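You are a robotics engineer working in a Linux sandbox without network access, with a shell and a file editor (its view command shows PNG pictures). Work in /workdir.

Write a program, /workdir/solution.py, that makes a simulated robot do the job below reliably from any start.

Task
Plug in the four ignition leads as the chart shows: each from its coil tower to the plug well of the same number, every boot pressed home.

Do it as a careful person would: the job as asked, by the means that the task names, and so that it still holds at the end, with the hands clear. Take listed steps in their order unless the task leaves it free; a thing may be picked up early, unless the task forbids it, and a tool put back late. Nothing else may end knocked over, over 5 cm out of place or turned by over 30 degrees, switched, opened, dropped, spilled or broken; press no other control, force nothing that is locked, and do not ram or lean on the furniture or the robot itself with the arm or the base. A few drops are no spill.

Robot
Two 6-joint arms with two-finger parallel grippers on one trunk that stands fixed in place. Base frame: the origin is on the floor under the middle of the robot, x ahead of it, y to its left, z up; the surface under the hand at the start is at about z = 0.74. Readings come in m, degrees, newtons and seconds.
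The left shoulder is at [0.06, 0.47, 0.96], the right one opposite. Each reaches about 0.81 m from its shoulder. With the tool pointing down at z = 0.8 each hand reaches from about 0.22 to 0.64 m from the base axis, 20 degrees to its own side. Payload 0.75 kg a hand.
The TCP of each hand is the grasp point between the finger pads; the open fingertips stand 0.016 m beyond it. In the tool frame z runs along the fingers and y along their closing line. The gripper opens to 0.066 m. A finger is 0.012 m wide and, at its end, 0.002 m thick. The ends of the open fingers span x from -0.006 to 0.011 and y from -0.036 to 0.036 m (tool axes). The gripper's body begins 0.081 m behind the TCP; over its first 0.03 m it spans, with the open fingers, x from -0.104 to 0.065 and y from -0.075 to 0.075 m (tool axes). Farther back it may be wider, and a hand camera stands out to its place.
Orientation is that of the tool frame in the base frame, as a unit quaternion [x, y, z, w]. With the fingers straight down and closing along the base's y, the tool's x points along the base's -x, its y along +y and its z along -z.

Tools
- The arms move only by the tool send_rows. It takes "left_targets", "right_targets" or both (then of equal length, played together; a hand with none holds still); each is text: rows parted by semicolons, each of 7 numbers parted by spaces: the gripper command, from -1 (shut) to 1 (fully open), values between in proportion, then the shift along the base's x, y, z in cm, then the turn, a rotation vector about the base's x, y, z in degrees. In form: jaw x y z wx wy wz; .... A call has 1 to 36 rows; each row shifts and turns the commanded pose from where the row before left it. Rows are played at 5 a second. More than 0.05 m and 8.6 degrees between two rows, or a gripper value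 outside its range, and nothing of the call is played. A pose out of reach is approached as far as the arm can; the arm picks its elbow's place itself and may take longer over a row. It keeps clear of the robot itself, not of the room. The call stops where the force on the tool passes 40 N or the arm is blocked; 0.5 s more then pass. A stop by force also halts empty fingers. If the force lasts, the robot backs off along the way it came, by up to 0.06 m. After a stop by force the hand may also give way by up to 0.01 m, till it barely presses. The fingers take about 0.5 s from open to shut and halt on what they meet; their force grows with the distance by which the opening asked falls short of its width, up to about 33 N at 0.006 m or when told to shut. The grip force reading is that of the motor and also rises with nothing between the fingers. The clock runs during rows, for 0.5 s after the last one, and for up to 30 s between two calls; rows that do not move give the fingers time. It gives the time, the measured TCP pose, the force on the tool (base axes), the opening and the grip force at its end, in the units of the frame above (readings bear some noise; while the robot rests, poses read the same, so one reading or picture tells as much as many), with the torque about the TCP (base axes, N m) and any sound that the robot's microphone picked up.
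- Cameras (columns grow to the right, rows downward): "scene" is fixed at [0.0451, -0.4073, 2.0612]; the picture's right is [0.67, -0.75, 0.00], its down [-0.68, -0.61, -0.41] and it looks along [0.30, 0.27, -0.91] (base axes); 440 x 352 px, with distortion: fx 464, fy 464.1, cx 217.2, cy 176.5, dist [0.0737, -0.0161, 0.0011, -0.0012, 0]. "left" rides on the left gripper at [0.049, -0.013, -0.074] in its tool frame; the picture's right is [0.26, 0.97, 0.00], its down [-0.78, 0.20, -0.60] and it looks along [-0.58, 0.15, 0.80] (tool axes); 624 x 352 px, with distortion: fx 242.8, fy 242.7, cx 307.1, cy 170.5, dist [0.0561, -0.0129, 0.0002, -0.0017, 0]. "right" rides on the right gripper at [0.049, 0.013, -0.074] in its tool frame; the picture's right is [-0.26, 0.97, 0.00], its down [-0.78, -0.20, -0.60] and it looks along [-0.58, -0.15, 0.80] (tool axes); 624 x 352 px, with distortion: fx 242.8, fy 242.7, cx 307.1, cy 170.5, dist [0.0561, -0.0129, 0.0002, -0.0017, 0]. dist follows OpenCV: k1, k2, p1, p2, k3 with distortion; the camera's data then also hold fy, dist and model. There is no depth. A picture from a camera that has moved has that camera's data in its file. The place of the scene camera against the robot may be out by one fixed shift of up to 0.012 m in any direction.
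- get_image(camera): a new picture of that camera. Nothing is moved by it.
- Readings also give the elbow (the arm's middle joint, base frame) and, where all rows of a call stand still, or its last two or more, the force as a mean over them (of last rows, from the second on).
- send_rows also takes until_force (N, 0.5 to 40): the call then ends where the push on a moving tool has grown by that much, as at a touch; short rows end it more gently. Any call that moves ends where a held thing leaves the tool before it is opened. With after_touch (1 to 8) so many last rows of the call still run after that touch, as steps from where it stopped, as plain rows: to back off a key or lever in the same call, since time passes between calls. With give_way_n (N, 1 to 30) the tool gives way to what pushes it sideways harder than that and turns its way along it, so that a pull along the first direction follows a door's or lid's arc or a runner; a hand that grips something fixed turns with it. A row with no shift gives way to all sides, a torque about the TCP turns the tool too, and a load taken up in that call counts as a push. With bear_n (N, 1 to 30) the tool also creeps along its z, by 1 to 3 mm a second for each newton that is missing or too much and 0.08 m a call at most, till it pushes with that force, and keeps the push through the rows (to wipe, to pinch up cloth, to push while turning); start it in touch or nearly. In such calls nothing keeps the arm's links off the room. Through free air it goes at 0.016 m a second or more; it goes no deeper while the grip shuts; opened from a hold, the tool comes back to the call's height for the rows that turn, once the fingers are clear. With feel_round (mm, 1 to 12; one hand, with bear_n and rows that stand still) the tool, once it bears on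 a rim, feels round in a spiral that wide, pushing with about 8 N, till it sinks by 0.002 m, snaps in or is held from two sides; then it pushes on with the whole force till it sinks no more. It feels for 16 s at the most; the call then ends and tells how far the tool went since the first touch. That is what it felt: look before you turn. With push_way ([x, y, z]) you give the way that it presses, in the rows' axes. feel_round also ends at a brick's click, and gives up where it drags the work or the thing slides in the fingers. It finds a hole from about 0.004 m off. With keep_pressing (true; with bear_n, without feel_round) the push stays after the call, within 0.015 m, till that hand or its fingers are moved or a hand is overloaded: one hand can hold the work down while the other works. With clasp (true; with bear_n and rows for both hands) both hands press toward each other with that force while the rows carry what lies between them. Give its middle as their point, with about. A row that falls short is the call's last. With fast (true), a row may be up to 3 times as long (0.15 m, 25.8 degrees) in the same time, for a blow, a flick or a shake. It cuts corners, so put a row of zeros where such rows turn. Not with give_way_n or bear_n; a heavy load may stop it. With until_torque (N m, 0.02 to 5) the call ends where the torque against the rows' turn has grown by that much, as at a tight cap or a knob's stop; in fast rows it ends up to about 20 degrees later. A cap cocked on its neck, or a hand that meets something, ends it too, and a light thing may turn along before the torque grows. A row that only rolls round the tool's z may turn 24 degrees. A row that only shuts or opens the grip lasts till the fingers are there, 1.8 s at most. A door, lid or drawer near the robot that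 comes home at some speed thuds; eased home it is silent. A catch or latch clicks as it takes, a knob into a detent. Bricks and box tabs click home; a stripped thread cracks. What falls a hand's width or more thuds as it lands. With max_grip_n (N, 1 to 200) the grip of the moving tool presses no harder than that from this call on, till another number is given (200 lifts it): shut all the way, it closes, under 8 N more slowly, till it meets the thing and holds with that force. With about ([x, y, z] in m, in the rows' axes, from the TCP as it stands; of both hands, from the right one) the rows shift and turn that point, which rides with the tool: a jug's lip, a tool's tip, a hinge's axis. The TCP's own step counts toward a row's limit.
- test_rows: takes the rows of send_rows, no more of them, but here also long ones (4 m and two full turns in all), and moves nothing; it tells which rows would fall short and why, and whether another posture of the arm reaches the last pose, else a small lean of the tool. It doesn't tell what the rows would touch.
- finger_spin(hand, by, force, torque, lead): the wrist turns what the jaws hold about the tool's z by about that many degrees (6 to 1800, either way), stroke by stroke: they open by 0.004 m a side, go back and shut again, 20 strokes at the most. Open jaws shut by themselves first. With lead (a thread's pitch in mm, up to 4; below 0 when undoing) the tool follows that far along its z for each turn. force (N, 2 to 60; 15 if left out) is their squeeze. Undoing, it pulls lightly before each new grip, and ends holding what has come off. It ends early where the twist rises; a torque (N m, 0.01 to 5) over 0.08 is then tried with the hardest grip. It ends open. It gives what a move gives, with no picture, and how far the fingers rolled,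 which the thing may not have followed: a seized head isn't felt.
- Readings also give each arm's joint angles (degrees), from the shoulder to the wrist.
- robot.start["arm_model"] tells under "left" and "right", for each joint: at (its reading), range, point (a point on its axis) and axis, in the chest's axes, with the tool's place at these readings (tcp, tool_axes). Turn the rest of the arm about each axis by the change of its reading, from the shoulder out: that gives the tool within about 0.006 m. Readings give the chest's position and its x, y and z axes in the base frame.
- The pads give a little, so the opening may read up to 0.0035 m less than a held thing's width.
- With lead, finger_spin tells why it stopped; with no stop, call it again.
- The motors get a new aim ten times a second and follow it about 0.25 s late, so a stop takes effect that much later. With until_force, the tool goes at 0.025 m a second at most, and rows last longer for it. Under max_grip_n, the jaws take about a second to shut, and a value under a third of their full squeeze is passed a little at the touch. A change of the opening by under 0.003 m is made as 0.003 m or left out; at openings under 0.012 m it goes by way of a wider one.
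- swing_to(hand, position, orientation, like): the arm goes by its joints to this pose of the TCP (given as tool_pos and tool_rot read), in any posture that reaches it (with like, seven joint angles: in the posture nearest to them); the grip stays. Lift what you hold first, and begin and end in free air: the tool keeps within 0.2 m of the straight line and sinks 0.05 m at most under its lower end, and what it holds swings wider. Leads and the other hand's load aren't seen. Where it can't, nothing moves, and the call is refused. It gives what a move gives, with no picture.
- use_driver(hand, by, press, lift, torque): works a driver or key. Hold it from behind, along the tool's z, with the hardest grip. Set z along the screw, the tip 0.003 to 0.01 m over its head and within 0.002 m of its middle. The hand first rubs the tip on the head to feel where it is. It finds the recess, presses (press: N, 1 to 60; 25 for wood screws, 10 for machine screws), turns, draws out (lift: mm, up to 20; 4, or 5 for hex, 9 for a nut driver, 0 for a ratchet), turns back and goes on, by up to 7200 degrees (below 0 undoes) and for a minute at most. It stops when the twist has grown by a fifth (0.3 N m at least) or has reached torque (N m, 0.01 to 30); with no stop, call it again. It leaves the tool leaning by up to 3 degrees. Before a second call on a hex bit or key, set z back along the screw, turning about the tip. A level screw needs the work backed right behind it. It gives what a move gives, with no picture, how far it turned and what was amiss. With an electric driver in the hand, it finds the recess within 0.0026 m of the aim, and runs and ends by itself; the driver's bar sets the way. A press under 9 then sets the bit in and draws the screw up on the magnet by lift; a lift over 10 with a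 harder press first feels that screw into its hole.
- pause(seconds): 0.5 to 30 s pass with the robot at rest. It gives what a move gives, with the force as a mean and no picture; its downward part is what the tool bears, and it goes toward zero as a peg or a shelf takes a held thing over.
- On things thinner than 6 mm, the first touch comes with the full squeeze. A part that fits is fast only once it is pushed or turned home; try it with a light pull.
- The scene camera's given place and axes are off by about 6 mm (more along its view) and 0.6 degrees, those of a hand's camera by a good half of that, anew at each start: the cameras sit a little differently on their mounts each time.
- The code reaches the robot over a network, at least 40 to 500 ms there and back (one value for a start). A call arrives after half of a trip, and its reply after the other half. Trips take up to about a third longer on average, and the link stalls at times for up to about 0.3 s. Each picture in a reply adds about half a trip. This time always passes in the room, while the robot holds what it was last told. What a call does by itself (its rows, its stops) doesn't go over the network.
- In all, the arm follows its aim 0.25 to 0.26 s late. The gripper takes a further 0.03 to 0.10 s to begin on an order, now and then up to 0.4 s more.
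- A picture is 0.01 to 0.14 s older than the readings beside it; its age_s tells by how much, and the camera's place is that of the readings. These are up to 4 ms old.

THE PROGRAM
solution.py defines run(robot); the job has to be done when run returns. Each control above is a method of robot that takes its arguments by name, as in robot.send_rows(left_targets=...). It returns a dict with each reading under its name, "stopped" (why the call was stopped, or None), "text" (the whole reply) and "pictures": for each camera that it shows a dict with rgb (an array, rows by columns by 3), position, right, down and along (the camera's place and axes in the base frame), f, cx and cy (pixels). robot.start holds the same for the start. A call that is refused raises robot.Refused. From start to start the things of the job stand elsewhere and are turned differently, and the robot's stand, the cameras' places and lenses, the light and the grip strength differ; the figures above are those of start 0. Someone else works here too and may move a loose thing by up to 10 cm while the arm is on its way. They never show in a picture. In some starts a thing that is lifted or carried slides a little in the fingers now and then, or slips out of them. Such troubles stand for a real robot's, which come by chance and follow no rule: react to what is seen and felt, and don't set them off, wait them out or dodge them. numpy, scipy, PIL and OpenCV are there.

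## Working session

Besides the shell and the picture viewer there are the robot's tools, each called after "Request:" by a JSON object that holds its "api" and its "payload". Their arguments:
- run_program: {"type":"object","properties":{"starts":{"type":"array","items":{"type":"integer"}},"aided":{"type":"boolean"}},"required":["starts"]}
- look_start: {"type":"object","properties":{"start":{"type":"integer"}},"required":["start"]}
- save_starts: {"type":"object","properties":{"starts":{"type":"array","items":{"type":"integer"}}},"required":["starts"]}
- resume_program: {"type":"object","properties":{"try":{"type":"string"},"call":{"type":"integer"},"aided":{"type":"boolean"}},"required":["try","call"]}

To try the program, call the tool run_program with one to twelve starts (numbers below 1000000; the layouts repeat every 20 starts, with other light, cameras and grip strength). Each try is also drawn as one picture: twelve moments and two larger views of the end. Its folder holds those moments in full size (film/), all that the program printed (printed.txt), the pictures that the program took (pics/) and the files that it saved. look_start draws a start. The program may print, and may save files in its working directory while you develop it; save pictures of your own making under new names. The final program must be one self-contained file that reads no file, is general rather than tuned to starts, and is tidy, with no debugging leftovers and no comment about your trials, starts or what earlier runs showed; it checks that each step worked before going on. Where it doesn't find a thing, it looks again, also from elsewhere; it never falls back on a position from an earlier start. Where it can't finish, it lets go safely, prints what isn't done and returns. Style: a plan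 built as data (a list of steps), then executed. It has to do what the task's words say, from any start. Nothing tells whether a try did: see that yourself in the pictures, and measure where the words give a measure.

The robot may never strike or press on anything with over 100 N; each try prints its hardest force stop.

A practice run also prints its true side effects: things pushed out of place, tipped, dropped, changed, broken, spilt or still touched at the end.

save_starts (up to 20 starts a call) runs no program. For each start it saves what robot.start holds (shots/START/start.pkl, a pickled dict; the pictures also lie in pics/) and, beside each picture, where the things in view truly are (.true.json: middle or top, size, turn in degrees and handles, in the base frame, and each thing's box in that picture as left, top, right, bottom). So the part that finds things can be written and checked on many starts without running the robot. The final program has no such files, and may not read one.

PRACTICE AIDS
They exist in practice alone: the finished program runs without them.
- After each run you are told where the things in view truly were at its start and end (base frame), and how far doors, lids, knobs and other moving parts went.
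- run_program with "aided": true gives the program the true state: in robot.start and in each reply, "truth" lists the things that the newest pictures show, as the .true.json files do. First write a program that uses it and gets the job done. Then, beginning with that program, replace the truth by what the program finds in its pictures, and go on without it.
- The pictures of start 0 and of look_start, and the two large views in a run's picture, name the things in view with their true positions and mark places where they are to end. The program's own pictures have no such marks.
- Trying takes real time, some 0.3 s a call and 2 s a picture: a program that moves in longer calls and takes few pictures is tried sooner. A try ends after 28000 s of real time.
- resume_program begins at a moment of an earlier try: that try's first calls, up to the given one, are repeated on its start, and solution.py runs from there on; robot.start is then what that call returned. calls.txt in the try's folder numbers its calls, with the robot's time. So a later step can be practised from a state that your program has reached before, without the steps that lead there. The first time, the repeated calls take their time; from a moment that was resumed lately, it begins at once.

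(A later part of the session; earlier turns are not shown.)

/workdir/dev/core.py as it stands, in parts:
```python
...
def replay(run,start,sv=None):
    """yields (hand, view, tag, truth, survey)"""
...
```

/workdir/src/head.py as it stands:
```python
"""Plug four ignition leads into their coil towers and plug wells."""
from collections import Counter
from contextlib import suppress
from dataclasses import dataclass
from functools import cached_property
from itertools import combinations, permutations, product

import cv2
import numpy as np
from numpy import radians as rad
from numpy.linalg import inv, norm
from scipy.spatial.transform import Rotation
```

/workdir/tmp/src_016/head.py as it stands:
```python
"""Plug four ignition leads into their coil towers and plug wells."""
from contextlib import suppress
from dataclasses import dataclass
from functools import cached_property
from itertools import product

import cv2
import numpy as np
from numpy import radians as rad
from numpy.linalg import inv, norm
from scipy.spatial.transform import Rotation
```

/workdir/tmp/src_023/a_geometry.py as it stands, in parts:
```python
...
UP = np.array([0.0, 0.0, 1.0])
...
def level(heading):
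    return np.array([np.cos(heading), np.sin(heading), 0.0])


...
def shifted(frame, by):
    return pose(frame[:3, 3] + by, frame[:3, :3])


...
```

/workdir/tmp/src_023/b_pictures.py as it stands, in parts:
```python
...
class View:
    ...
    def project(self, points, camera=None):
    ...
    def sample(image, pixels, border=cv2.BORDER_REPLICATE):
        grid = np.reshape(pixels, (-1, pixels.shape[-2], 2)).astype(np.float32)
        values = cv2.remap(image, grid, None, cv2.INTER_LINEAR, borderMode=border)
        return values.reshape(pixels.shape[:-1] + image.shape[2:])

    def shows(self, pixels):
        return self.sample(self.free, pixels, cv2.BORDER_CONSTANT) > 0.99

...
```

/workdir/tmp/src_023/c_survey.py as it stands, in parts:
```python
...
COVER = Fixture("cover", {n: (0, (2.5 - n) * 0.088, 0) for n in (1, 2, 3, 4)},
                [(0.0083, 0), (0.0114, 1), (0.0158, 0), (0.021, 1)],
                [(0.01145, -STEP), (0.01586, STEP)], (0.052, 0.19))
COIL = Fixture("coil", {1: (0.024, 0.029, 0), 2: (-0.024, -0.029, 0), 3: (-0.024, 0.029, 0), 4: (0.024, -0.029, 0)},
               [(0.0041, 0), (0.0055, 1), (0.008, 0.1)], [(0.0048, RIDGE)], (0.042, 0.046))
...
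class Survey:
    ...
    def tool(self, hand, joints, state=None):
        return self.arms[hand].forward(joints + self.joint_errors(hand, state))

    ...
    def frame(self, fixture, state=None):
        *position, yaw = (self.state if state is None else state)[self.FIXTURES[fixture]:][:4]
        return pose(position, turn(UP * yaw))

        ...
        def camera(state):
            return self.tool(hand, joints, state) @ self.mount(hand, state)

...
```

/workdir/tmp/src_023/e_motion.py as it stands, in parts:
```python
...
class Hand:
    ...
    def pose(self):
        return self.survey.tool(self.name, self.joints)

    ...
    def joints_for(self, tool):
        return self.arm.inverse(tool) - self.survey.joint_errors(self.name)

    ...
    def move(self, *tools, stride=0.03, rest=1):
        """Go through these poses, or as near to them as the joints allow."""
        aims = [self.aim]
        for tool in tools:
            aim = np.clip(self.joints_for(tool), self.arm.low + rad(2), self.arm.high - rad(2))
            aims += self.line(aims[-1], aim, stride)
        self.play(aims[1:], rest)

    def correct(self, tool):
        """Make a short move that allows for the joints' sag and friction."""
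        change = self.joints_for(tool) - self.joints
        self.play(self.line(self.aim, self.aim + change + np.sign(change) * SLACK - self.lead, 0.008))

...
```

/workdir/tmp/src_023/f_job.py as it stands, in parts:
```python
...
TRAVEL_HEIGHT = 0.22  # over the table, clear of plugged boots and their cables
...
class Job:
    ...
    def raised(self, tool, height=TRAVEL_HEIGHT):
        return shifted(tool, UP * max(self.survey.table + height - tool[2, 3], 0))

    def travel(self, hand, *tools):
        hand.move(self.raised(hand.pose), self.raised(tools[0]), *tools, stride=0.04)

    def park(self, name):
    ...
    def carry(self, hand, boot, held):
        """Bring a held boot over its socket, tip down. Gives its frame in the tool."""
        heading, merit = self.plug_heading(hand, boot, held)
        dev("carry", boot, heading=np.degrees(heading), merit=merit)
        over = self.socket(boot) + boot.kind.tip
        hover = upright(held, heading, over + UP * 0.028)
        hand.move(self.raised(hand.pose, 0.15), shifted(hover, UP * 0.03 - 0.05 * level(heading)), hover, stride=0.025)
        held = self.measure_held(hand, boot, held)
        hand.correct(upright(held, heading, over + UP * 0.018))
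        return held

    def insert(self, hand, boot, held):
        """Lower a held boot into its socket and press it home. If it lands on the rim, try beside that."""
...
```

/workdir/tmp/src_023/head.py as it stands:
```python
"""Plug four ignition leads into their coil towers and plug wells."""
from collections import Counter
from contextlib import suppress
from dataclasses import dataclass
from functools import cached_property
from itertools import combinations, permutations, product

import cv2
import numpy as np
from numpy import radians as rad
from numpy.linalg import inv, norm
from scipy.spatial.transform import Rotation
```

```bash
cd /workdir; python dev/brief.py 24 | cut -c1-330 | grep -v "^==" | head -60
```

```text
 41 1L f0.8 q0.95 L68 q0.92 q0.93 w13 DROP0.17 **@61 dropped on purpose** NOT
111 1S f0.7 q0.89 R76 q0.91 q0.92 w13 hd60 P5(3mm 18N) P11(5mm 35N) SHOVE g9.8 NOT
172 1S P13(18mm 34N!) g-1.3
191 3L f1.0 q0.94 L68(m0.5) q0.92 q0.92 w13 DROP0.54 **@216 dropped on purpose** NOT
220 3L f0.0 f0.0 f0.0 f0.0 f0.0 f0.0 f0.0 f0.0 f0.1 f0.0 f0.0 f0.0 f0.0 f0.0 f0.1 f0.0 f0.0 f0.0 f0.0 f0.0 f0.0 f0.0 f0.1 f0.0 f0.0 f0.0 f0.0 f0.0 f0.0 f0.0 f0.0 f0.0 f0.0 f0.0 f0.0 f0.0 f0.0 f0.1 f0.0 f0.0 f0.0 f0.0 f0.0 f0.0 f0.0 f0.0 f0.0 f0.0 **@329 the long boot 3 (green) is nowhere to be seen** NOT
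333 3L f0.0 f0.0 f0.0 f0.0 f0.0 f0.0 f0.0 f0.0 f0.1 f0.0 f0.0 f0.0 f0.0 f0.0 f0.1 f0.0 f0.0 f0.0 f0.0 f0.0 f0.0 f0.1 f0.1 f0.0 f0.0 f0.0 f0.0 f0.0 f0.0 f0.0 f0.0 f0.0 f0.0 f0.0 f0.0 f0.0 f0.0 f0.1 f0.0 f0.0 f0.0 f0.0 f0.0 f0.0 f0.0 f0.0 f0.0 f0.0 **@443 the long boot 3 (green) is nowhere to be seen** NOT
447 3L f0.0 f0.0 f0.0 f0.0 f0.0 f0.0 f0.0 f0.0 f0.1 f0.0 f0.0 f0.0 f0.0 f0.0 f0.1 f0.0 f0.0 f0.0 f0.0 f0.0 f0.0 f0.1 f0.0 f0.0 f0.0 f0.0 f0.0 f0.0 f0.0 f0.0 f0.0 f0.0 f0.0 f0.0 f0.0 f0.0 f0.0 f0.1 f0.0 f0.0 f0.0 f0.0 f0.0 f0.0 f0.0 f0.0 f0.0 f0.0 **@557 the long boot 3 (green) is nowhere to be seen** NOT
561 3L f0.0 f0.0 f0.0 f0.0 f0.0 f0.0 f0.0 f0.0 f0.1 f0.0 f0.0 f0.0 f0.0 f0.0 f0.2 f0.0 f0.0 f0.0 f0.0 f0.0 f0.0 f0.1 f0.1 f0.0 f0.0 f0.0 f0.0 f0.0 f0.0 f0.0 f0.0 f0.0 f0.0 f0.0 f0.0 f0.0 f0.0 f0.1 f0.0 f0.0 f0.0 f0.0 f0.0 f0.0 f0.0 f0.0 f0.0 f0.0 **@671 the long boot 3 (green) is nowhere to be seen** NOT
675 3L f0.0 f0.0 f0.0 f0.0 f0.0 f0.0 f0.0 f0.0 f0.1 f0.0 f0.0 f0.0 f0.0 f0.0 f0.1 f0.0 f0.0 f0.0 f0.0 f0.0 f0.0 f0.1 f0.1 f0.0 f0.0 f0.0 f0.0 f0.0 f0.0 f0.0 f0.0 f0.0 f0.0 f0.0 f0.0 f0.0 f0.0 f0.1 f0.0 f0.0 f0.0 f0.0 f0.0 f0.0 f0.0 f0.0 f0.0 f0.0 **@785 the long boot 3 (green) is nowhere to be seen** NOT
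790 3S f0.8 q0.89/dip24 R52 q0.89/dip23 q0.91/dip23 w13 hd45 P14(17mm 32N!) g-1.1
884 4S f0.8 q0.93/dip34 R52r-15 q0.90/dip34 q0.90/dip34 w13 hd45 P16(16mm 34N!) g-0.6
984 2S f0.7 q0.90 R52 q0.91/rest2.3 q0.91/rest1.5 w13 DROP0.96 **@1004 dropped on purpose** NOT
1066 3L f0.0 f0.0 f0.0 f0.0 f0.0 f0.0 f0.0 f0.0 f0.0 f0.0 f0.0 f0.0 f0.0 f0.0 f0.0 f0.0 f0.1 f0.0 f0.2 f0.1 f0.0 f0.0 f0.1 f0.0 f0.0 f0.0 f0.0 f0.0 f0.0 f0.0 f0.0 f0.0 f0.0 f0.0 f0.0 f0.0 f0.0 f0.0 f0.0 f0.0 f0.4 f0.0 f0.0 f0.0 f0.0 f0.0 f0.0 f0.0 **@1175 the long boot 3 (green) is nowhere to be seen** NOT
1179 3L f0.0 f0.0 f0.0 f0.0 f0.0 f0.0 f0.0 f0.0 f0.0 f0.0 f0.0 f0.0 f0.1 f0.0 f0.0 f0.0 f0.0 f0.0 f0.2 f0.1 f0.0 f0.0 f0.2 f0.0 f0.0 f0.0 f0.0 f0.0 f0.0 f0.0 f0.0 f0.0 f0.1 UNSEEN f0.0 f0.0 f0.0 f0.0 f0.0 f0.0 f0.0 f0.0 f0.3 f0.1 f0.0 f0.0 f0.0 f0.0 f0.0 **@1290 the long boot 3 (green) is nowhere to be seen** NOT
1294 3L f0.0 f0.0 f0.0 f0.0 f0.0 f0.0 f0.0 f0.0 f0.0 f0.0 f0.0 f0.0 f0.0 f0.0 f0.0 f0.0 f0.1 f0.0 f0.3 f0.0 f0.0 f0.0 f0.1 f0.0 f0.0 f0.0 f0.0 f0.0 f0.0 f0.0 f0.0 f0.0 f0.1 UNSEEN f0.0 f0.0 f0.0 f0.0 f0.0 f0.0 f0.0 f0.1 f0.3 f0.1 f0.0 f0.0 f0.0 f0.0 f0.0 **@1406 the long boot 3 (green) is nowhere to be seen** NOT
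1410 3L f0.0 f0.0 f0.0 f0.0 f0.0 f0.0 f0.0 f0.0 f0.0 f0.0 f0.0 f0.0 f0.0 f0.0 f0.0 f0.0 f0.0 f0.0 f0.2 f0.0 f0.0 f0.0 f0.1 f0.0 f0.0 f0.0 f0.0 f0.0 f0.0 f0.0 f0.0 f0.0 f0.1 f0.0 f0.0 f0.0 f0.0 f0.0 f0.0 f0.0 f0.1 f0.4 f0.1 f0.0 f0.0 f0.0 f0.0 f0.0 **@1520 the long boot 3 (green) is nowhere to be seen** NOT
1524 3L f0.0 f0.0 f0.0 f0.0 f0.0 f0.0 f0.0 f0.0 f0.0 f0.0 f0.0 f0.0 f0.0 f0.0 f0.0 f0.0 f0.0 f0.0 f0.2 f0.0 f0.0 f0.0 f0.1 f0.0 f0.0 f0.0 f0.0 f0.0 f0.0 f0.0 f0.0 f0.0 f0.1 f0.0 f0.0 f0.0 f0.0 f0.0 f0.0 f0.0 f0.1 f0.3 f0.1 f0.0 f0.0 f0.0 f0.0 f0.0 **@1634 the long boot 3 (green) is nowhere to be seen** NOT
1638 3L f0.0 f0.0 f0.0 f0.0 f0.0 f0.0 f0.0 f0.0 f0.0 f0.0 f0.0 f0.0 f0.0 f0.0 f0.0 f0.0 f0.0 f0.0 f0.3 f0.0 f0.0 f0.0 f0.1 f0.0 f0.0 f0.0 f0.0 f0.0 f0.0 f0.0 f0.0 f0.0 f0.0 f0.0 f0.0 f0.0 f0.0 f0.0 f0.0 f0.0 f0.1 f0.3 f0.1 f0.0 f0.0 f0.0 f0.0 f0.0 **@1748 the long boot 3 (green) is nowhere to be seen** NOT
 41 1L f0.8 q0.93 L60 q0.92 q0.92 w13 DROP0.17 **@62 dropped on purpose** NOT
 66 1L f0.8 q0.93 L52 q0.92 q0.93 w13 hd-5 P5(1mm 18N) P12(40mm 30N!) g-0.6
164 3L f0.9 q0.93 L52 q0.92 q0.92 w13 DROP0.54 **@184 dropped on purpose** NOT
188 3L f0.0 f0.2 q0.91/rest60.9 L60(m0.1) q0.91/rest61.5 q0.91/rest61.8 w13 miss[-3  2 -1] hd-10 P13(40mm 18N!) g-0.7
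322 4S f0.8 q0.91/dip35/rest5.7 R52 q0.90/dip35/rest5.2 q0.86/dip36/rest5.1 w13 hd50 P14(19mm 34N!) g-1.5
413 2S f0.6 q0.91 R52 q0.91 q0.93 w13 DROP0.96 **@434 dropped on purpose** NOT
438 2S f0.1 q0.89 R60(m0.6) q0.88 q0.90 w13 hd50 P9(17mm 22N!) g-0.6
 41 1L f0.9 q0.95 L52 q0.93 q0.93 w14 DROP0.17 **@61 dropped on purpose** NOT
109 1S f0.6 q0.88 R52 q0.84 q0.85 w14 miss[-2  0 -4] H[ 2  0 12] hd55 H[ 1  0 12] H[ 1  0 12] P9(18mm 19N!) g-1.4
148 3L f1.0 q0.95 L52 q0.94 q0.94 w14 DROP0.54 **@169 dropped on purpose** NOT
173 3L f1.0 q0.88/dip20 L60r-30(m0.6) q0.89/dip20 q0.83/dip20 w14 hd-10 P14(39mm 18N!) g-0.7
391 2S f0.6 q0.89 R52 q0.92 q0.56/dip37/rest3.1 R46 q0.90 q0.89 R60 q0.91 q0.90 w14 DROP0.96 **@420 dropped on purpose** NOT
 41 1L f0.9 q0.94 L68 q0.93 q0.93 w13 DROP0.17 **@61 dropped on purpose** NOT
111 1S f0.7 q0.89 R52 q0.92 q0.93 w13 hd50 P5(2mm 17N) P9(17mm 18N!) g-1.1
164 3L f1.0 q0.93 L52r-15(m-0.3) q0.92 q0.93 w13 DROP0.54 **@186 dropped on purpose** NOT
190 3L f0.0 f0.6 q0.93/rest60.5 L76(m-0.0) q0.90/rest61.7 q0.86/rest61.7 w13 hd-15 P15(39mm 19N!) g-0.8
239 3S **@239 the left arm fell short: stopped in row 5 (left hand): the force on th** NOT
242 3S **@242 the left arm fell short: stopped in row 5 (left hand): the force on th** NOT
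245 3S **@245 the left arm fell short: stopped in row 5 (left hand): the force on th** NOT
248 3S **@248 the left arm fell short: stopped in row 4 (left hand): the force on th** NOT
251 3S **@251 the left arm fell short: stopped in row 4 (left hand): the force on th** NOT
254 3S **@254 the left arm fell short: stopped in row 3 (left hand): the force on th** NOT
257 4L f0.0 f0.0 f0.9 q0.89 L52 q0.93 q0.93 w13 hd-30 P23(35mm 36N) SHOVE g2.0 NOT
428 2S f0.7 q0.90 R52 q0.91 q0.92 w13 DROP0.96 **@448 dropped on purpose** NOT
511 3S f0.5 q0.64/dip54 R52r15 q0.62/dip52/rest-3.7 q0.62/dip53 w13 hd-20 **@529 the right arm fell short: stopped in row 10 (right hand): the force on** NOT
534 3S f0.0 f0.0 f0.0 f0.0 f0.3 q0.60/dip63 R46r15 q0.60/dip60/rest-6.1 q0.64/dip61/rest-3.1 w13 H[7 1 2] hd-30 P16(15mm 35N) SHOVE! g0.4
596 4S f0.0 f0.0 f0.0 f0.0 f0.0 f0.0 f0.0 f0.0 f0.0 f0.0 f0.0 f0.0 f0.2 q0.41/dip57 f0.4 f0.3 f0.1 f0.0 f0.0 f0.3 q0.41/dip52/rest7.4 f0.2 f0.2 f0.0 f0.0 f0.0 f0.0 f0.0 f0.0 f0.0 f0.0 f0.0 f0.0 f0.0 f0.0 f0.0 f0.0 f0.0 f0.1 f0.0 f0.0 f0.1 f0.0 f0.0 f0.1 f0.0 f0.0 f0.0 f0.0 f0.0 **@693 the short boot 4 (blue) is nowhere to be see
698 4S f0.1 f0.1 f0.0 f0.0 f0.0 f0.0 f0.0 f0.0 f0.0 f0.0 f0.0 f0.0 f0.2 q0.45/dip27 R76(m-0.5) UNSEEN **@728 the short boot 4 (blue) is not where it was** NOT
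730 4S f0.0 f0.0 f0.0 f0.0 f0.0 f0.0 f0.0 f0.0 f0.0 f0.0 f0.0 f0.0 f0.2 q0.33/dip64 f0.4 f0.7 UNSEEN f0.1 f0.0 f0.0 f0.3 f0.1 f0.5 f0.2 f0.0 f0.0 f0.0 f0.0 f0.0 f0.0 f0.0 f0.0 f0.0 f0.0 f0.0 f0.0 f0.0 f0.0 f0.1 f0.0 f0.0 f0.1 f0.0 f0.0 f0.4 f0.0 f0.0 f0.0 f0.0 f0.0 **@830 the short boot 4 (blue) is nowhere to be seen** NOT
832 4S f0.0 f0.0 f0.0 f0.0 f0.0 f0.0 f0.0 f0.0 f0.0 f0.0 f0.0 f0.0 f0.2 q0.35/dip52/rest16.4 f0.4 f0.0 f0.0 f0.0 f0.0 f0.3 f0.1 f0.4 f0.2 f0.1 f0.0 f0.0 f0.0 f0.0 f0.0 f0.0 f0.0 f0.0 f0.0 f0.0 f0.0 f0.0 f0.0 f0.1 f0.0 f0.1 f0.0 f0.0 f0.0 f0.4 f0.0 f0.0 f0.0 f0.0 f0.0 **@932 the short boot 4 (blue) is nowhere to be seen** NOT
934 4S f0.0 f0.0 f0.0 f0.0 f0.0 f0.0 f0.0 f0.0 f0.0 f0.0 f0.0 f0.0 f0.2 f0.3 f0.0 f0.1 f0.0 f0.0 f0.3 f0.1 q0.38/dip21 f0.4 f0.3 f0.1 f0.0 f0.0 f0.0 f0.0 f0.0 f0.0 f0.0 f0.0 f0.0 f0.0 f0.0 f0.0 f0.0 f0.2 q0.43/dip62/rest5.9 f0.0 f0.1 f0.0 f0.0 f0.0 f0.4 f0.0 f0.0 f0.0 f0.0 f0.0 **@1036 the short boot 4 (blue) is nowhere to be se
1038 4S f0.0 f0.0 f0.0 f0.0 f0.0 f0.0 f0.0 f0.0 f0.0 f0.0 f0.0 f0.0 f0.2 f0.3 f0.1 f0.0 f0.0 f0.0 f0.3 f0.1 f0.4 f0.3 f0.1 f0.0 f0.0 f0.0 f0.0 f0.0 f0.0 f0.0 f0.0 f0.0 f0.0 f0.0 f0.0 f0.0 f0.0 f0.0 f0.1 f0.1 f0.0 f0.0 f0.5 f0.0 f0.0 f0.0 f0.0 f0.0 **@1136 the short boot 4 (blue) is nowhere to be seen** NOT
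 47 1L f0.8 q0.88 L52 q0.89 q0.88 w13 DROP0.17 **@68 dropped on purpose** NOT
124 1S f0.7 q0.85 R52 q0.85 q0.85 w13 hd45 P5(4mm 18N) P8(17mm 16N!) g-0.7
175 3L f1.0 q0.90 R68 q0.89 q0.87 w13 DROP0.54 **@200 dropped on purpose** NOT
205 3L f1.0 q0.52/dip43/rest-2.7 R52r-15 q0.93/dip21/rest-1.7 q0.87/dip21 R60r-30(m0.3) q0.86/dip21 q0.85/dip21 w13 hd-10 P16(40mm 20N!) g-0.8
255 3S f0.3 q0.76/dip35/rest-2.3 R52r30 q0.76/dip35/rest-1.9 q0.76/dip35 w13 hd45 P4(4mm 16N) P14(19mm 30N!) g-1.2
441 2S f0.8 q0.88/rest-1.7 R52 q0.86 q0.85 w13 DROP0.96 **@461 dropped on purpose** NOT
465 2S f0.1 q0.88/dip-13 R60r15 q0.87/dip-13 q0.89/dip-13 w13 hd60 P8(18mm 18N!) g-1.4
 41 1L f0.8 q0.94 L52 q0.93 q0.93 w13 DROP0.17 **@61 dropped on purpose** NOT
153 3L f1.0 q0.94 R46 q0.91 q0.91/rest-1.7 w13 DROP0.54 **@175 dropped on purpose** NOT
180 3L f1.0 q0.89/dip28 R60r-30(m0.6) q0.88/dip28 q0.90/dip28/rest-1.6 w13 H[ 6  0 16] hd5 H[ 5  0 17] H[ 6  0 16] P12(40mm 16N!) g-0.8
```

```bash
cd /workdir && cat dev/stops.py | head -30; cat dev/pics.py; python dev/stops.py 24:14 | cut -c1-220 | head -40; grep -n "drop" runs/024_start*/dev.txt
```

```text
from core import *
import sys
for spec in sys.argv[1:]:
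    run,start=spec.split(':');last=None;what=''
    for kind,k,r in pickle.load(open(f'/workdir/runs/{int(run):03d}_start{start}/log.pkl','rb')):
        if kind=='dev': what=k['what']
        if kind=='send_rows':
            h=list(k)[0].split('_')[0]
            if (r['stopped'] or 'out of reach' in r['text']) and what!='press':
                ax=Rotation.from_quat(r[h+'_tool_rot']).as_matrix()
                print(start,r['n'],what,h,np.round(last[h+'_tool_pos'],2),'->',np.round(r[h+'_tool_pos'],2),'z',ax[:,2].round(1),'F',np.round(r[h+'_contact_force']),np.round(r[h+'_joint angles']).astype(int)[[0,1,3,4,5,6]],(r['stopped'] or 'reach')[11:18],'/',len(k[h+'_targets'].split(';')))
            last=r
# pics.py RUN START n1,n2,... [cols] -> tmp/p.png : pictures taken at (or just before) these calls
from core import *
import sys
def pictures(run,start):
    return [(r['n'],k['camera'],r['pictures'][k['camera']]) for kind,k,r in LOG(run,start) if kind=='get_image']
if __name__=='__main__':
    ims=[]
    for spec in sys.argv[1:]:
        run,start,ns=spec.split(':');P=pictures(int(run),int(start))
        for n in ns.split(','):
            m,c,p=[x for x in P if x[0]<=int(n)][-1];im=p['rgb'].copy();cv2.putText(im,f'{start}:{m}{c[0]}',(4,16),0,.55,(255,0,255),2);ims.append(im)
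    while len(ims)%2: ims.append(ims[0]*0)
    cv2.imwrite('/workdir/tmp/p.png',np.vstack([np.hstack(ims[i:i+2]) for i in range(0,len(ims),2)])[:,:,::-1])
14 239 done left [0.46 0.02 0.83] -> [0.48 0.05 0.89] z [ 0.9 -0.2 -0.3] F [ 2. -1. -2.] [  59   38   96 -108   46  128] row 5 ( / 26
14 241 TROUBLE left [0.48 0.05 0.89] -> [0.46 0.07 0.87] z [ 0.9 -0.2 -0.4] F [ 5. -3. -2.] [  59   36  101 -105   48  123] row 5 ( / 5
14 242 done left [0.46 0.07 0.87] -> [0.47 0.09 0.88] z [ 0.9 -0.1 -0.4] F [ 3. -0. -1.] [ 58  34  99 -93  46 106] row 5 ( / 23
14 244 TROUBLE left [0.47 0.09 0.88] -> [0.46 0.1  0.87] z [ 0.9 -0.  -0.5] F [ 5. -3. -3.] [ 59  34 102 -91  48 101] row 5 ( / 5
14 245 done left [0.46 0.1  0.87] -> [0.47 0.12 0.88] z [ 0.8  0.1 -0.5] F [ 4. -3. -4.] [ 57  32  99 -80  50  84] row 5 ( / 21
14 247 TROUBLE left [0.47 0.12 0.88] -> [0.45 0.13 0.87] z [ 0.8  0.1 -0.5] F [ 5. -5. -4.] [ 58  32 101 -77  52  80] row 5 ( / 5
14 248 done left [0.45 0.13 0.87] -> [0.46 0.14 0.88] z [ 0.8  0.2 -0.6] F [ 6. -4. -3.] [ 56  31  97 -68  55  67] row 4 ( / 19
14 250 TROUBLE left [0.46 0.14 0.88] -> [0.45 0.16 0.87] z [ 0.7  0.3 -0.6] F [ 4. -2. -4.] [ 57  31  98 -65  59  63] row 5 ( / 5
14 251 done left [0.45 0.16 0.87] -> [0.45 0.17 0.89] z [ 0.7  0.4 -0.6] F [ 3. -2. -3.] [ 55  31  94 -60  64  51] row 4 ( / 17
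14 254 done left [0.44 0.18 0.89] -> [0.44 0.19 0.89] z [ 0.6  0.5 -0.6] F [ 7. -4. -5.] [ 55  32  91 -53  72  38] row 3 ( / 15
14 257 done left [0.42 0.18 0.92] -> [0.41 0.19 0.91] z [ 0.5  0.6 -0.7] F [-1.  3. -3.] [ 58  30  88 -47  82  32] row 4 ( / 13
14 258 find left [0.41 0.19 0.91] -> [0.4  0.2  0.91] z [ 0.4  0.6 -0.7] F [-2.  4. -2.] [ 57  30  88 -43  85  23] row 5 ( / 13
14 529 carry right [ 0.45 -0.23  0.83] -> [ 0.45 -0.25  0.86] z [ 0.6 -0.4 -0.7] F [ 2. -1. -9.] [ 47  25 108 -54  54  95] row 10  / 13
14 534 done right [ 0.44 -0.21  0.84] -> [ 0.42 -0.22  0.88] z [ 0.1 -0.2 -1. ] F [-5. -4. -6.] [ 40  24  93 -15  66  52] row 5 ( / 7
14 535 find right [ 0.42 -0.22  0.88] -> [ 0.41 -0.23  0.89] z [ 0.  -0.3 -1. ] F [ 0. -0. -8.] [ 40  24  90 -12  75  47] row 4 ( / 12
14 536 find right [ 0.41 -0.23  0.89] -> [ 0.41 -0.24  0.91] z [-0.1 -0.2 -1. ] F [-6. -4. -4.] [37 24 87 -7 81 28] row 6 ( / 13
14 537 find right [ 0.41 -0.24  0.91] -> [ 0.4  -0.26  0.91] z [-0.2 -0.3 -1. ] F [-5. -2. -1.] [36 24 88 -6 85 26] row 5 ( / 8
14 592 done right [ 0.46 -0.22  0.87] -> [ 0.47 -0.24  0.89] z [ 0.5 -0.4 -0.8] F [ 4.  2. -7.] [ 46  27  95 -46  65  98] row 5 ( / 15
14 593 done right [ 0.47 -0.24  0.89] -> [ 0.46 -0.25  0.89] z [ 0.4 -0.5 -0.8] F [-1. -2. -7.] [ 44  28  93 -43  71  88] row 4 ( / 8
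14 594 done right [ 0.46 -0.25  0.89] -> [ 0.45 -0.27  0.9 ] z [ 0.3 -0.5 -0.8] F [ 4.  2. -9.] [ 43  28  90 -38  77  75] row 4 ( / 26
14 595 done right [ 0.45 -0.27  0.9 ] -> [ 0.45 -0.28  0.91] z [ 0.2 -0.6 -0.8] F [ 3.  1. -9.] [ 42  29  88 -36  83  66] row 4 ( / 11
14 596 done right [ 0.45 -0.28  0.91] -> [ 0.44 -0.28  0.9 ] z [ 0.1 -0.6 -0.8] F [-5. -3. -4.] [ 41  29  87 -32  84  55] row 5 ( / 11
14 597 find right [ 0.44 -0.28  0.9 ] -> [ 0.44 -0.26  0.9 ] z [ 0.1 -0.5 -0.9] F [ 0.  2. -8.] [ 40  29  84 -24  84  59] row 7 ( / 11
14 598 find right [ 0.44 -0.26  0.9 ] -> [ 0.43 -0.26  0.91] z [-0.  -0.5 -0.9] F [ 1.  0. -9.] [ 39  29  81 -22  90  48] row 4 ( / 20
14 599 find right [ 0.43 -0.26  0.91] -> [ 0.41 -0.28  0.9 ] z [-0.1 -0.5 -0.9] F [-4. -1. -1.] [ 38  29  84 -20  91  42] row 5 ( / 9
14 600 find right [ 0.41 -0.28  0.9 ] -> [ 0.4  -0.28  0.91] z [-0.2 -0.5 -0.8] F [-1. -1. -1.] [ 38  29  85 -18  95  38] row 5 ( / 9
14 601 find right [ 0.4  -0.28  0.91] -> [ 0.4  -0.19  0.92] z [-0.  -0.3 -1. ] F [ 3.  4. -8.] [ 44  30  76 -11  88  46] row 8 ( / 11
14 602 find right [ 0.4  -0.19  0.92] -> [ 0.38 -0.2   0.92] z [-0.1 -0.4 -0.9] F [-4. -4. -1.] [ 45  30  79 -11  93  45] row 5 ( / 12
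14 641 find right [ 0.31 -0.38  0.96] -> [ 0.38 -0.01  0.96] z [ 0.1 -0.2 -1. ] F [-4. -5.  0.] [ 58  57  15  -9 112 106]  / 21
14 684 find right [ 0.48 -0.04  0.89] -> [ 0.49 -0.1   0.89] z [ 0.6  0.1 -0.8] F [-4. -3. -1.] [ 49  30  88 -45  40  65] row 9 ( / 13
14 777 find right [ 0.31 -0.38  0.96] -> [ 0.39 -0.03  0.98] z [ 0.1 -0.1 -1. ] F [-0.  1.  2.] [ 57  56  16  -9 113 101]  / 21
runs/024_start0/dev.txt:25:61 drop0.17 1L at=[0.47 0.25 0.88]
runs/024_start0/dev.txt:26:61 TROUBLE 1L why=dropped on purpose
runs/024_start0/dev.txt:106:216 drop0.54 3L at=[0.58 0.09 0.92]
runs/024_start0/dev.txt:107:216 TROUBLE 3L why=dropped on purpose
runs/024_start0/dev.txt:472:1004 drop0.96 2S at=[ 0.54 -0.34  0.89]
runs/024_start0/dev.txt:473:1004 TROUBLE 2S why=dropped on purpose
runs/024_start14/dev.txt:25:61 drop0.17 1L at=[0.41 0.3  0.89]
runs/024_start14/dev.txt:26:61 TROUBLE 1L why=dropped on purpose
runs/024_start14/dev.txt:91:186 drop0.54 3L at=[0.46 0.09 0.89]
runs/024_start14/dev.txt:92:186 TROUBLE 3L why=dropped on purpose
runs/024_start14/dev.txt:243:448 drop0.96 2S at=[ 0.48 -0.3   0.89]
runs/024_start14/dev.txt:244:448 TROUBLE 2S why=dropped on purpose
runs/024_start15/dev.txt:25:68 drop0.17 1L at=[0.33 0.19 0.88]
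runs/024_start15/dev.txt:26:68 TROUBLE 1L why=dropped on purpose
runs/024_start15/dev.txt:89:200 drop0.54 3L at=[ 0.44 -0.08  0.86]
runs/024_start15/dev.txt:90:200 TROUBLE 3L why=dropped on purpose
runs/024_start15/dev.txt:233:461 drop0.96 2S at=[ 0.47 -0.4   0.89]
runs/024_start15/dev.txt:234:461 TROUBLE 2S why=dropped on purpose
runs/024_start18/dev.txt:25:61 drop0.17 1L at=[0.39 0.32 0.88]
runs/024_start18/dev.txt:26:61 TROUBLE 1L why=dropped on purpose
runs/024_start18/dev.txt:85:175 drop0.54 3L at=[ 0.48 -0.01  0.86]
runs/024_start18/dev.txt:86:175 TROUBLE 3L why=dropped on purpose
runs/024_start18/dev.txt:217:422 drop0.96 2S at=[ 0.53 -0.35  0.88]
runs/024_start18/dev.txt:218:422 TROUBLE 2S why=dropped on purpose
runs/024_start3/dev.txt:25:62 drop0.17 1L at=[0.4  0.38 0.89]
runs/024_start3/dev.txt:26:62 TROUBLE 1L why=dropped on purpose
runs/024_start3/dev.txt:86:184 drop0.54 3L at=[0.45 0.14 0.89]
runs/024_start3/dev.txt:87:184 TROUBLE 3L why=dropped on purpose
runs/024_start3/dev.txt:221:434 drop0.96 2S at=[ 0.48 -0.25  0.89]
runs/024_start3/dev.txt:222:434 TROUBLE 2S why=dropped on purpose
runs/024_start6/dev.txt:25:61 drop0.17 1L at=[0.42 0.42 0.89]
runs/024_start6/dev.txt:26:61 TROUBLE 1L why=dropped on purpose
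runs/024_start6/dev.txt:81:169 drop0.54 3L at=[0.51 0.2  0.89]
runs/024_start6/dev.txt:82:169 TROUBLE 3L why=dropped on purpose
runs/024_start6/dev.txt:219:420 drop0.96 2S at=[ 0.52 -0.2   0.89]
runs/024_start6/dev.txt:220:420 TROUBLE 2S why=dropped on purpose
```

View /workdir/runs/024_start14/film.png

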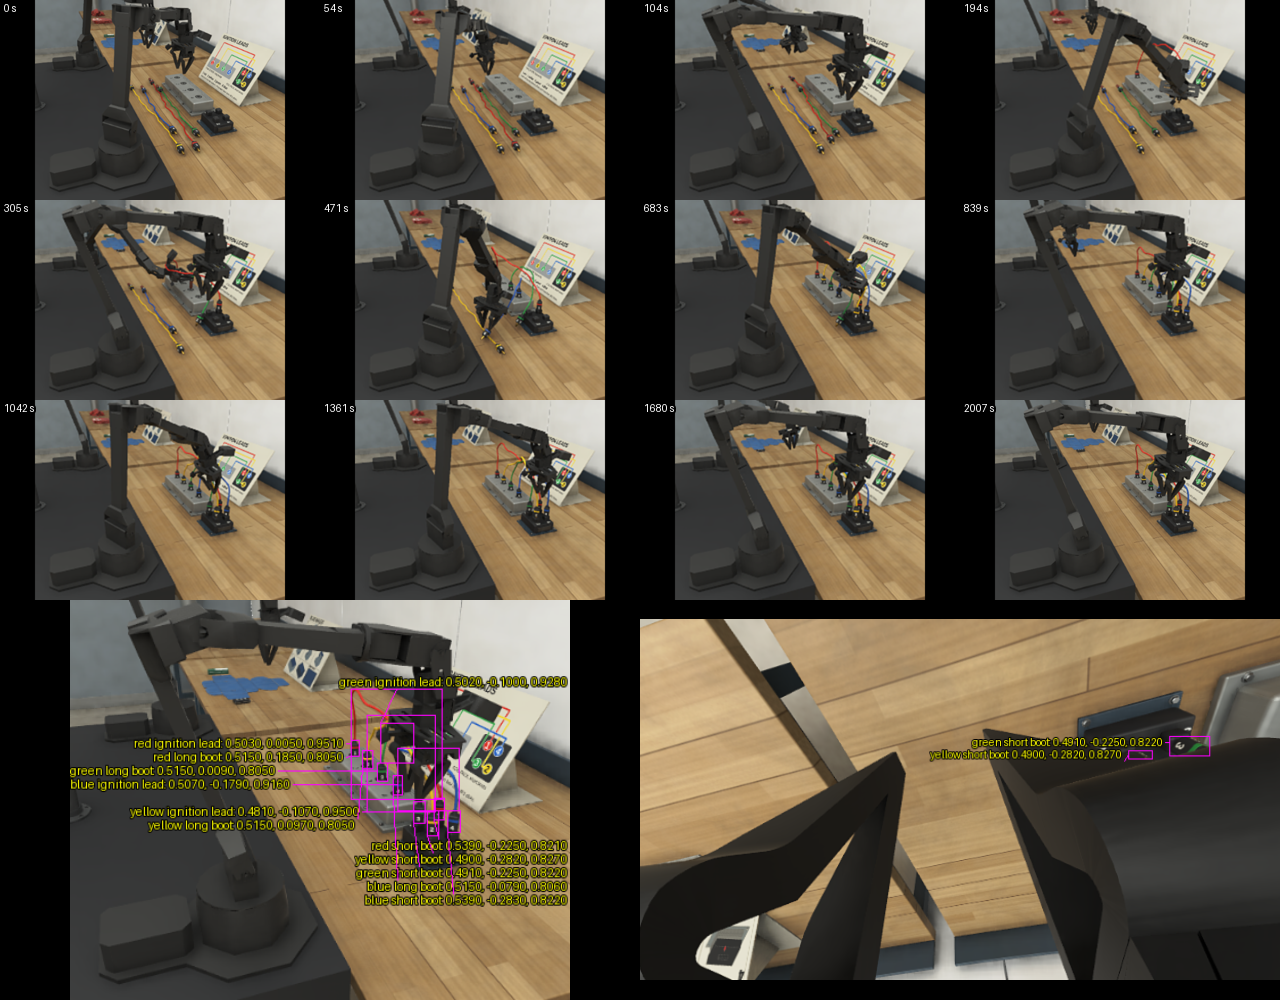

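```bash
cd /workdir && cat dev/core.py | head -40; cat > dev/swing.py <<'E'
from core import *
import sys,glob
for d in sys.argv[1:]:
  for dd in sorted(glob.glob(f'/workdir/runs/{int(d):03d}_start*'),key=lambda s:int(s.split('start')[-1])):
    log=pickle.load(open(dd+'/log.pkl','rb')); out=[]; want=None; last={}
    for k,a,r in log:
        if k=='dev' and a['what']=='carry': want=a['boot']
        if k=='send_rows':
            h=list(a)[0].split('_')[0]
            if want:
                rows=np.array([[float(x) for x in row.split()] for row in a[h+'_targets'].split(';')])
                P=np.cumsum(rows[:,1:4],0)/100; P-=P[-1]
                out.append(f"{want[0]}{want[2][0].upper()}{h[0]}:{P[:,0].max()*1000:.0f}@{P[P[:,0].argmax(),1]*1000:.0f},{P[P[:,0].argmax(),2]*1000:.0f}"); want=None
    print(dd.split('start')[-1],*out)
E
cd dev && python swing.py 22 23
```

```text
from geo import *
import time
for f in ['head.py']+sorted(x for x in os.listdir('/workdir/src') if x[1]=='_' and x.endswith('.py')):
    exec(compile(open('/workdir/src/'+f).read(),f,'exec'))
def draw_rings(sv,v,seen=(),k=1):
    im=np.clip(v.rgb*np.where(v.free>0,1,.6)[...,None]+np.where(v.free>0,0,1)[...,None]*[40,0,0],0,255).astype(np.uint8)
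    if k>1: im=up(im,k)
    for f in (COVER,COIL):
        for n in f.sockets:
            for u in v.project(sv.socket(f,n)+circle(12)*f.edges[-1][0]):
                if abs(u).max()<2000: cv2.circle(im,tuple(np.round(((u+.5)*k-.5)*16).astype(int).tolist()),12,(0,255,0) if (f,n) in seen else (255,0,255),-1,cv2.LINE_AA,4)
    return im
def LOG(run,start):
    d=f'/workdir/runs/{run:03d}_start{start}';log=pickle.load(open(d+'/log.pkl','rb'))
    class Pic(dict):
        def __missing__(s,k):
            if k=='rgb': return cv2.imread(s['file'])[:,:,::-1].copy()
            raise KeyError(k)
    files=[(f,json.load(open(f))) for f in sorted(glob.glob(d+'/pics/*.json')) if 'true' not in f];at={}
    for kind,k,r in log:
        if r:
            for c,p in r['pictures'].items():
                i=next((i for i,(f,j) in enumerate(files) if i>at.get(c,-1) and f.endswith(c+'.json') and np.allclose(j['position'],p['position'],atol=1e-6) and j.get('age_s')==p.get('age_s')),None)
                if i is not None: at[c]=i
                r['pictures'][c]=Pic(p,file=files[i][0][:-4]+'png' if i is not None else None)
    return log
def replay(run,start,sv=None):
    """yields (hand, view, tag, truth, survey)"""
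    log=LOG(run,start);sv=Survey(log[0][2]);last=log[0][2]
    for i,(kind,k,r) in enumerate(log):
        if kind=='get_image':
            h=k['camera'];v=View(r['pictures'][h],last[h+'_gripper_width']);v.rings=sv.register(h,v);v.n=r['n'];v.last=last
            tag=log[i+1][1]['tag'] if i+1<len(log) and log[i+1][0]=='tag' else ''
            yield h,v,tag,r.get('truth'),sv
        elif kind=='send_rows': last=r
NUM={'red':1,'yellow':2,'green':3,'blue':4}
def true_frame(T,c,kind):
    T={t['name']:t for t in T} if isinstance(T,list) else T
    if f'{c} {kind.name} boot' not in T or f'{c} ignition lead' not in T: return None
    m=np.array(T[f'{c} {kind.name} boot']['centre']);e=np.array(T[f'{c} ignition lead']['corners'][0 if kind is LONG else 1]);a=unit(m-e)
34 1Ll:0@0,0 1Sr:0@0,0 3Ll:0@0,0 3Sr:0@0,0 4Ll:0@0,0 4Sr:0@0,0 2Ll:0@0,0 2Sr:0@0,0
35 1Ll:0@0,0 1Sr:0@0,0 3Lr:0@0,0 3Sr:0@0,0 4Lr:0@0,0 4Sr:0@0,0 2Ll:0@0,0 2Sr:0@0,0
36 1Ll:0@0,0 1Sr:0@0,0 3Ll:0@0,0 3Sr:0@0,0 4Ll:0@0,0 4Sr:0@0,0 2Ll:0@0,0 2Sr:0@0,0
38 1Ll:0@0,0 1Sr:0@0,0 3Lr:0@0,0 3Sr:0@0,0 4Lr:0@0,0 4Sr:0@0,0 2Ll:0@0,0 2Sr:0@0,0
39 1Ll:0@0,0 1Sr:0@0,0 3Lr:0@0,0 3Sr:0@0,0 4Lr:0@0,0 4Sr:0@0,0 2Ll:0@0,0 2Sr:0@0,0
1040 1Ll:0@0,0 1Sr:0@0,0 3Ll:2@105,48 3Sr:0@0,0 4Lr:0@0,0 4Sr:0@0,0 2Ll:0@0,0 2Sr:0@0,0
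2141 1Ll:0@0,0 1Sr:0@0,0 3Ll:11@109,48 3Sr:0@0,0 4Lr:0@0,0 4Sr:0@0,0 2Ll:0@0,0 2Sr:0@0,0
3262 1Ll:0@0,0 1Sr:0@0,0 3Lr:0@0,0 3Sr:0@0,0 4Lr:0@0,0 4Sr:0@0,0 2Ll:0@0,0 2Sr:0@0,0
4383 1Ll:0@0,0 1Sr:0@0,0 3Ll:0@0,0 3Sr:0@0,0 4Ll:0@0,0 4Sr:0@0,0 2Ll:0@0,0 2Sr:0@0,0
5404 1Ll:0@0,0 1Sr:0@0,0 3Ll:0@0,0 3Sr:0@0,0 4Lr:0@0,0 4Sr:0@0,0 2Ll:0@0,0 2Sr:0@0,0
6525 1Ll:0@0,0 1Sr:0@0,0 3Ll:0@0,0 3Sr:0@0,0 4Ll:0@0,0 4Sr:0@0,0 2Ll:0@0,0 2Sr:0@0,0
7646 1Ll:0@0,0 1Sr:0@0,0 3Ll:0@0,0 3Sr:0@0,0 4Ll:0@0,0 4Sr:0@0,0 2Ll:0@0,0 2Sr:0@0,0
8767 1Ll:0@0,0 1Sr:0@0,0 3Ll:0@0,0 3Sr:0@0,0 4Ll:0@0,0 4Sr:0@0,0 2Ll:0@0,0 2Sr:0@0,0
```

```bash
cd /workdir/dev && python pics.py 24:14:190,194,197,199,210,238 && sed -n 92,104p ../runs/024_start14/dev.txt | cut -c1-220
```

```text
186 TROUBLE 3L why=dropped on purpose
188 done 3L seated=False
190 find 3L score=0.0 spot=[0.41 0.17 0.74] frame=[849.8 105.5 808.8] ax[-0.473 -0.525 -0.707]
192 find 3L score=0.59 spot=[0.41 0.17 0.74] frame=[485.5 128.  813. ] ax[-0.309  0.951  0.   ]
194 measure 3L score=0.89 quality=0.93 frame=[485.4 128.3 812.9] ax[-0.297  0.955 -0.002] rest=60.53 roll=1.66
194 grasp 3L hand=left angle=76.0 roll=0.0 merit=-0.04
196 measure 3L score=0.9 quality=0.9 frame=[485.4 128.6 814. ] ax[-0.297  0.955 -0.005] rest=61.74 roll=0.87
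198 measure 3L score=0.9 quality=0.86 frame=[485.4 128.6 813.9] ax[-0.299  0.954  0.007] rest=61.73 roll=0.09
208 gripped 3L miss=[ 0.8 -0.2  2.2] width=13.0 force=[-7.1  5.1  5.7]
210 held 3L score=0.7099999785423279 quality=0.96 held=[ 2.5 -0.2  5.5] ax[0.972 0.    0.237] roll=-1.21 squash=0.67 rings=0
210 carry 3L heading=-15.0 merit=0.99
212 held 3L score=0.6899999976158142 quality=0.93 held=[ 2.3 -0.2  5.7] ax[0.972 0.008 0.234] roll=-0.18 squash=0.67 rings=0
216 held 3L score=0.7599999904632568 quality=0.98 held=[ 2.3 -0.2  5.7] ax[0.973 0.005 0.232] roll=-0.39 squash=1.0 rings=0
```

View /workdir/tmp/p.png

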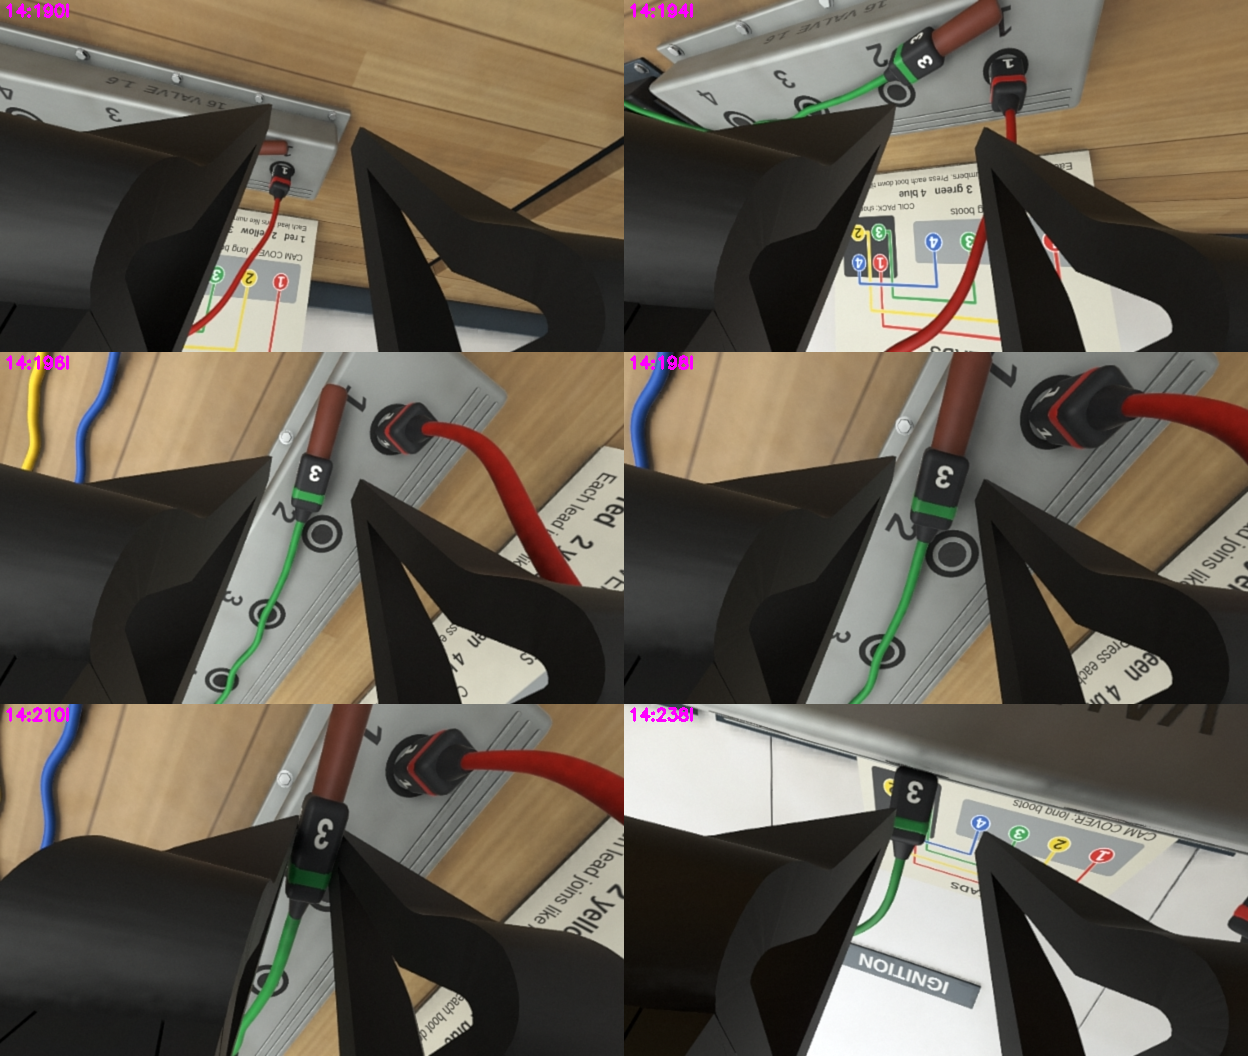

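```bash
cd /workdir/dev && cat > chart.py <<'E'
from core import *
runs={}
for dd in sorted(glob.glob('/workdir/runs/02[0-3]_start*')+glob.glob('/workdir/runs/019_start*')):
    s=int(dd.split('start')[-1]); runs[s%20]=(int(dd.split('/')[-1][:3]),s)
print(sorted(runs))
tiles=[]
for L in sorted(runs):
    best={}
    for i,(h,v,tag,tr,sv) in enumerate(replay(*runs[L])):
        if i>9: break
        for key,f,half,n in (('coil',COIL,(0.05,0.05),(100,100)),('cover',COVER,(0.05,0.19),(55,210))):
            if f not in sv.found: continue
            g=sv.frame(f)[:3,3]+np.stack(np.meshgrid(np.linspace(half[0],-half[0],n[0]),np.linspace(half[1],-half[1],n[1]),[0],indexing='ij'),-1)[:,:,0]
            if key=='coil': g=g-UP*0.012
            px=v.project(g); sc=v.shows(px).mean()**3/norm(v.camera[:3,3]-g.mean((0,1)))
            if sc>best.get(key,(0,))[0]: best[key]=sc,v.sample(v.rgb,px)
    t=np.zeros((100,312,3),np.uint8); t[:,:100]=np.clip(best['coil'][1]*1.5,0,255); t[30:85,101:311]=best['cover'][1]
    cv2.putText(t,str(L),(110,20),0,.6,(255,255,0),2); tiles.append(t)
while len(tiles)%4: tiles.append(tiles[0]*0)
cv2.imwrite('/workdir/tmp/p.png',np.vstack([np.hstack(tiles[i:i+4]) for i in range(0,len(tiles),4)])[:,:,::-1])
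E
python chart.py
```

```text
[0, 1, 2, 3, 4, 5, 6, 7, 8, 9, 10, 11, 12, 13, 14, 15, 16, 17, 18, 19]
```

View /workdir/tmp/p.png

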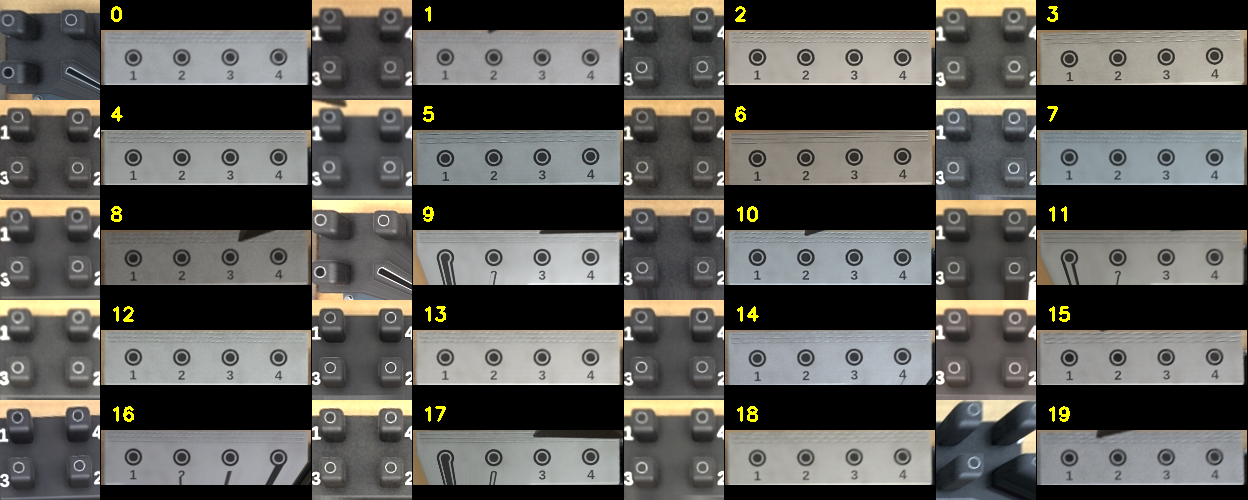

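```bash
cd /workdir && cat dev/ed.py && python - <<'E'
import sys; sys.path.insert(0,'dev')
def sub(f,a,b):
    s=open(f).read(); assert s.count(a)==1,(s.count(a),a); open(f,'w').write(s.replace(a,b))
E_='src/e_motion.py'; F='src/f_job.py'
sub(E_,'''    def correct(self, tool):''','''    def halfway(self, start, end):
        """The pose midway between two, turned as the joints pass there. It keeps a move from swinging wide."""
        passed = self.survey.tool(self.name, (self.joints_for(start) + self.joints_for(end)) / 2)
        return pose((start + end)[:3, 3] / 2, passed[:3, :3])

    def correct(self, tool):''')
sub(F,'''    def travel(self, hand, *tools):
        hand.move(self.raised(hand.pose), self.raised(tools[0]), *tools, stride=0.04)
''','''    def withdrawn(self, tool, height=TRAVEL_HEIGHT):
        """A raised pose, drawn back from under the cables that arch over the fixtures."""
        beyond = 0 if tool[2, 3] > self.survey.table + height else tool[0, 3] - self.survey.frame(COVER)[0, 3] + 0.07
        return shifted(self.raised(tool, height), [-max(beyond, 0), 0, 0])

    def travel(self, hand, tool):
        hand.move(self.withdrawn(hand.pose), self.raised(tool), tool, stride=0.04)
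''')
sub(F,'''        hand.move(self.raised(hand.pose, 0.15), shifted(hover, UP * 0.03 - 0.05 * level(heading)), hover, stride=0.025)
''','''        lifted, before = self.withdrawn(hand.pose, 0.15), shifted(hover, UP * 0.03 - 0.05 * level(heading))
        hand.move(lifted, hand.halfway(lifted, before), before, hover, stride=0.025)
''')
E
grep -n "travel(" src/f_job.py
```

```text
def sub(f,a,b):
    f='/workdir/src/'+f;s=open(f).read(); assert a in s,(f,a); open(f,'w').write(s.replace(a,b))
def between(f,a,b,new):
    f='/workdir/src/'+f;s=open(f).read();i=s.index(a);j=s.index(b,i) if b else len(s);open(f,'w').write(s[:i]+new+s[j:])
90:    def travel(self, hand, tool):
97:            self.travel(hand, PARKING[name])
130:            self.travel(hand, tool)
303:            self.travel(hand, backed_off(grasp_pose(planned, angle, roll), 0.09))
419:        self.travel(hand, shifted(tool, -0.06 * tool[:3, 2]))
```

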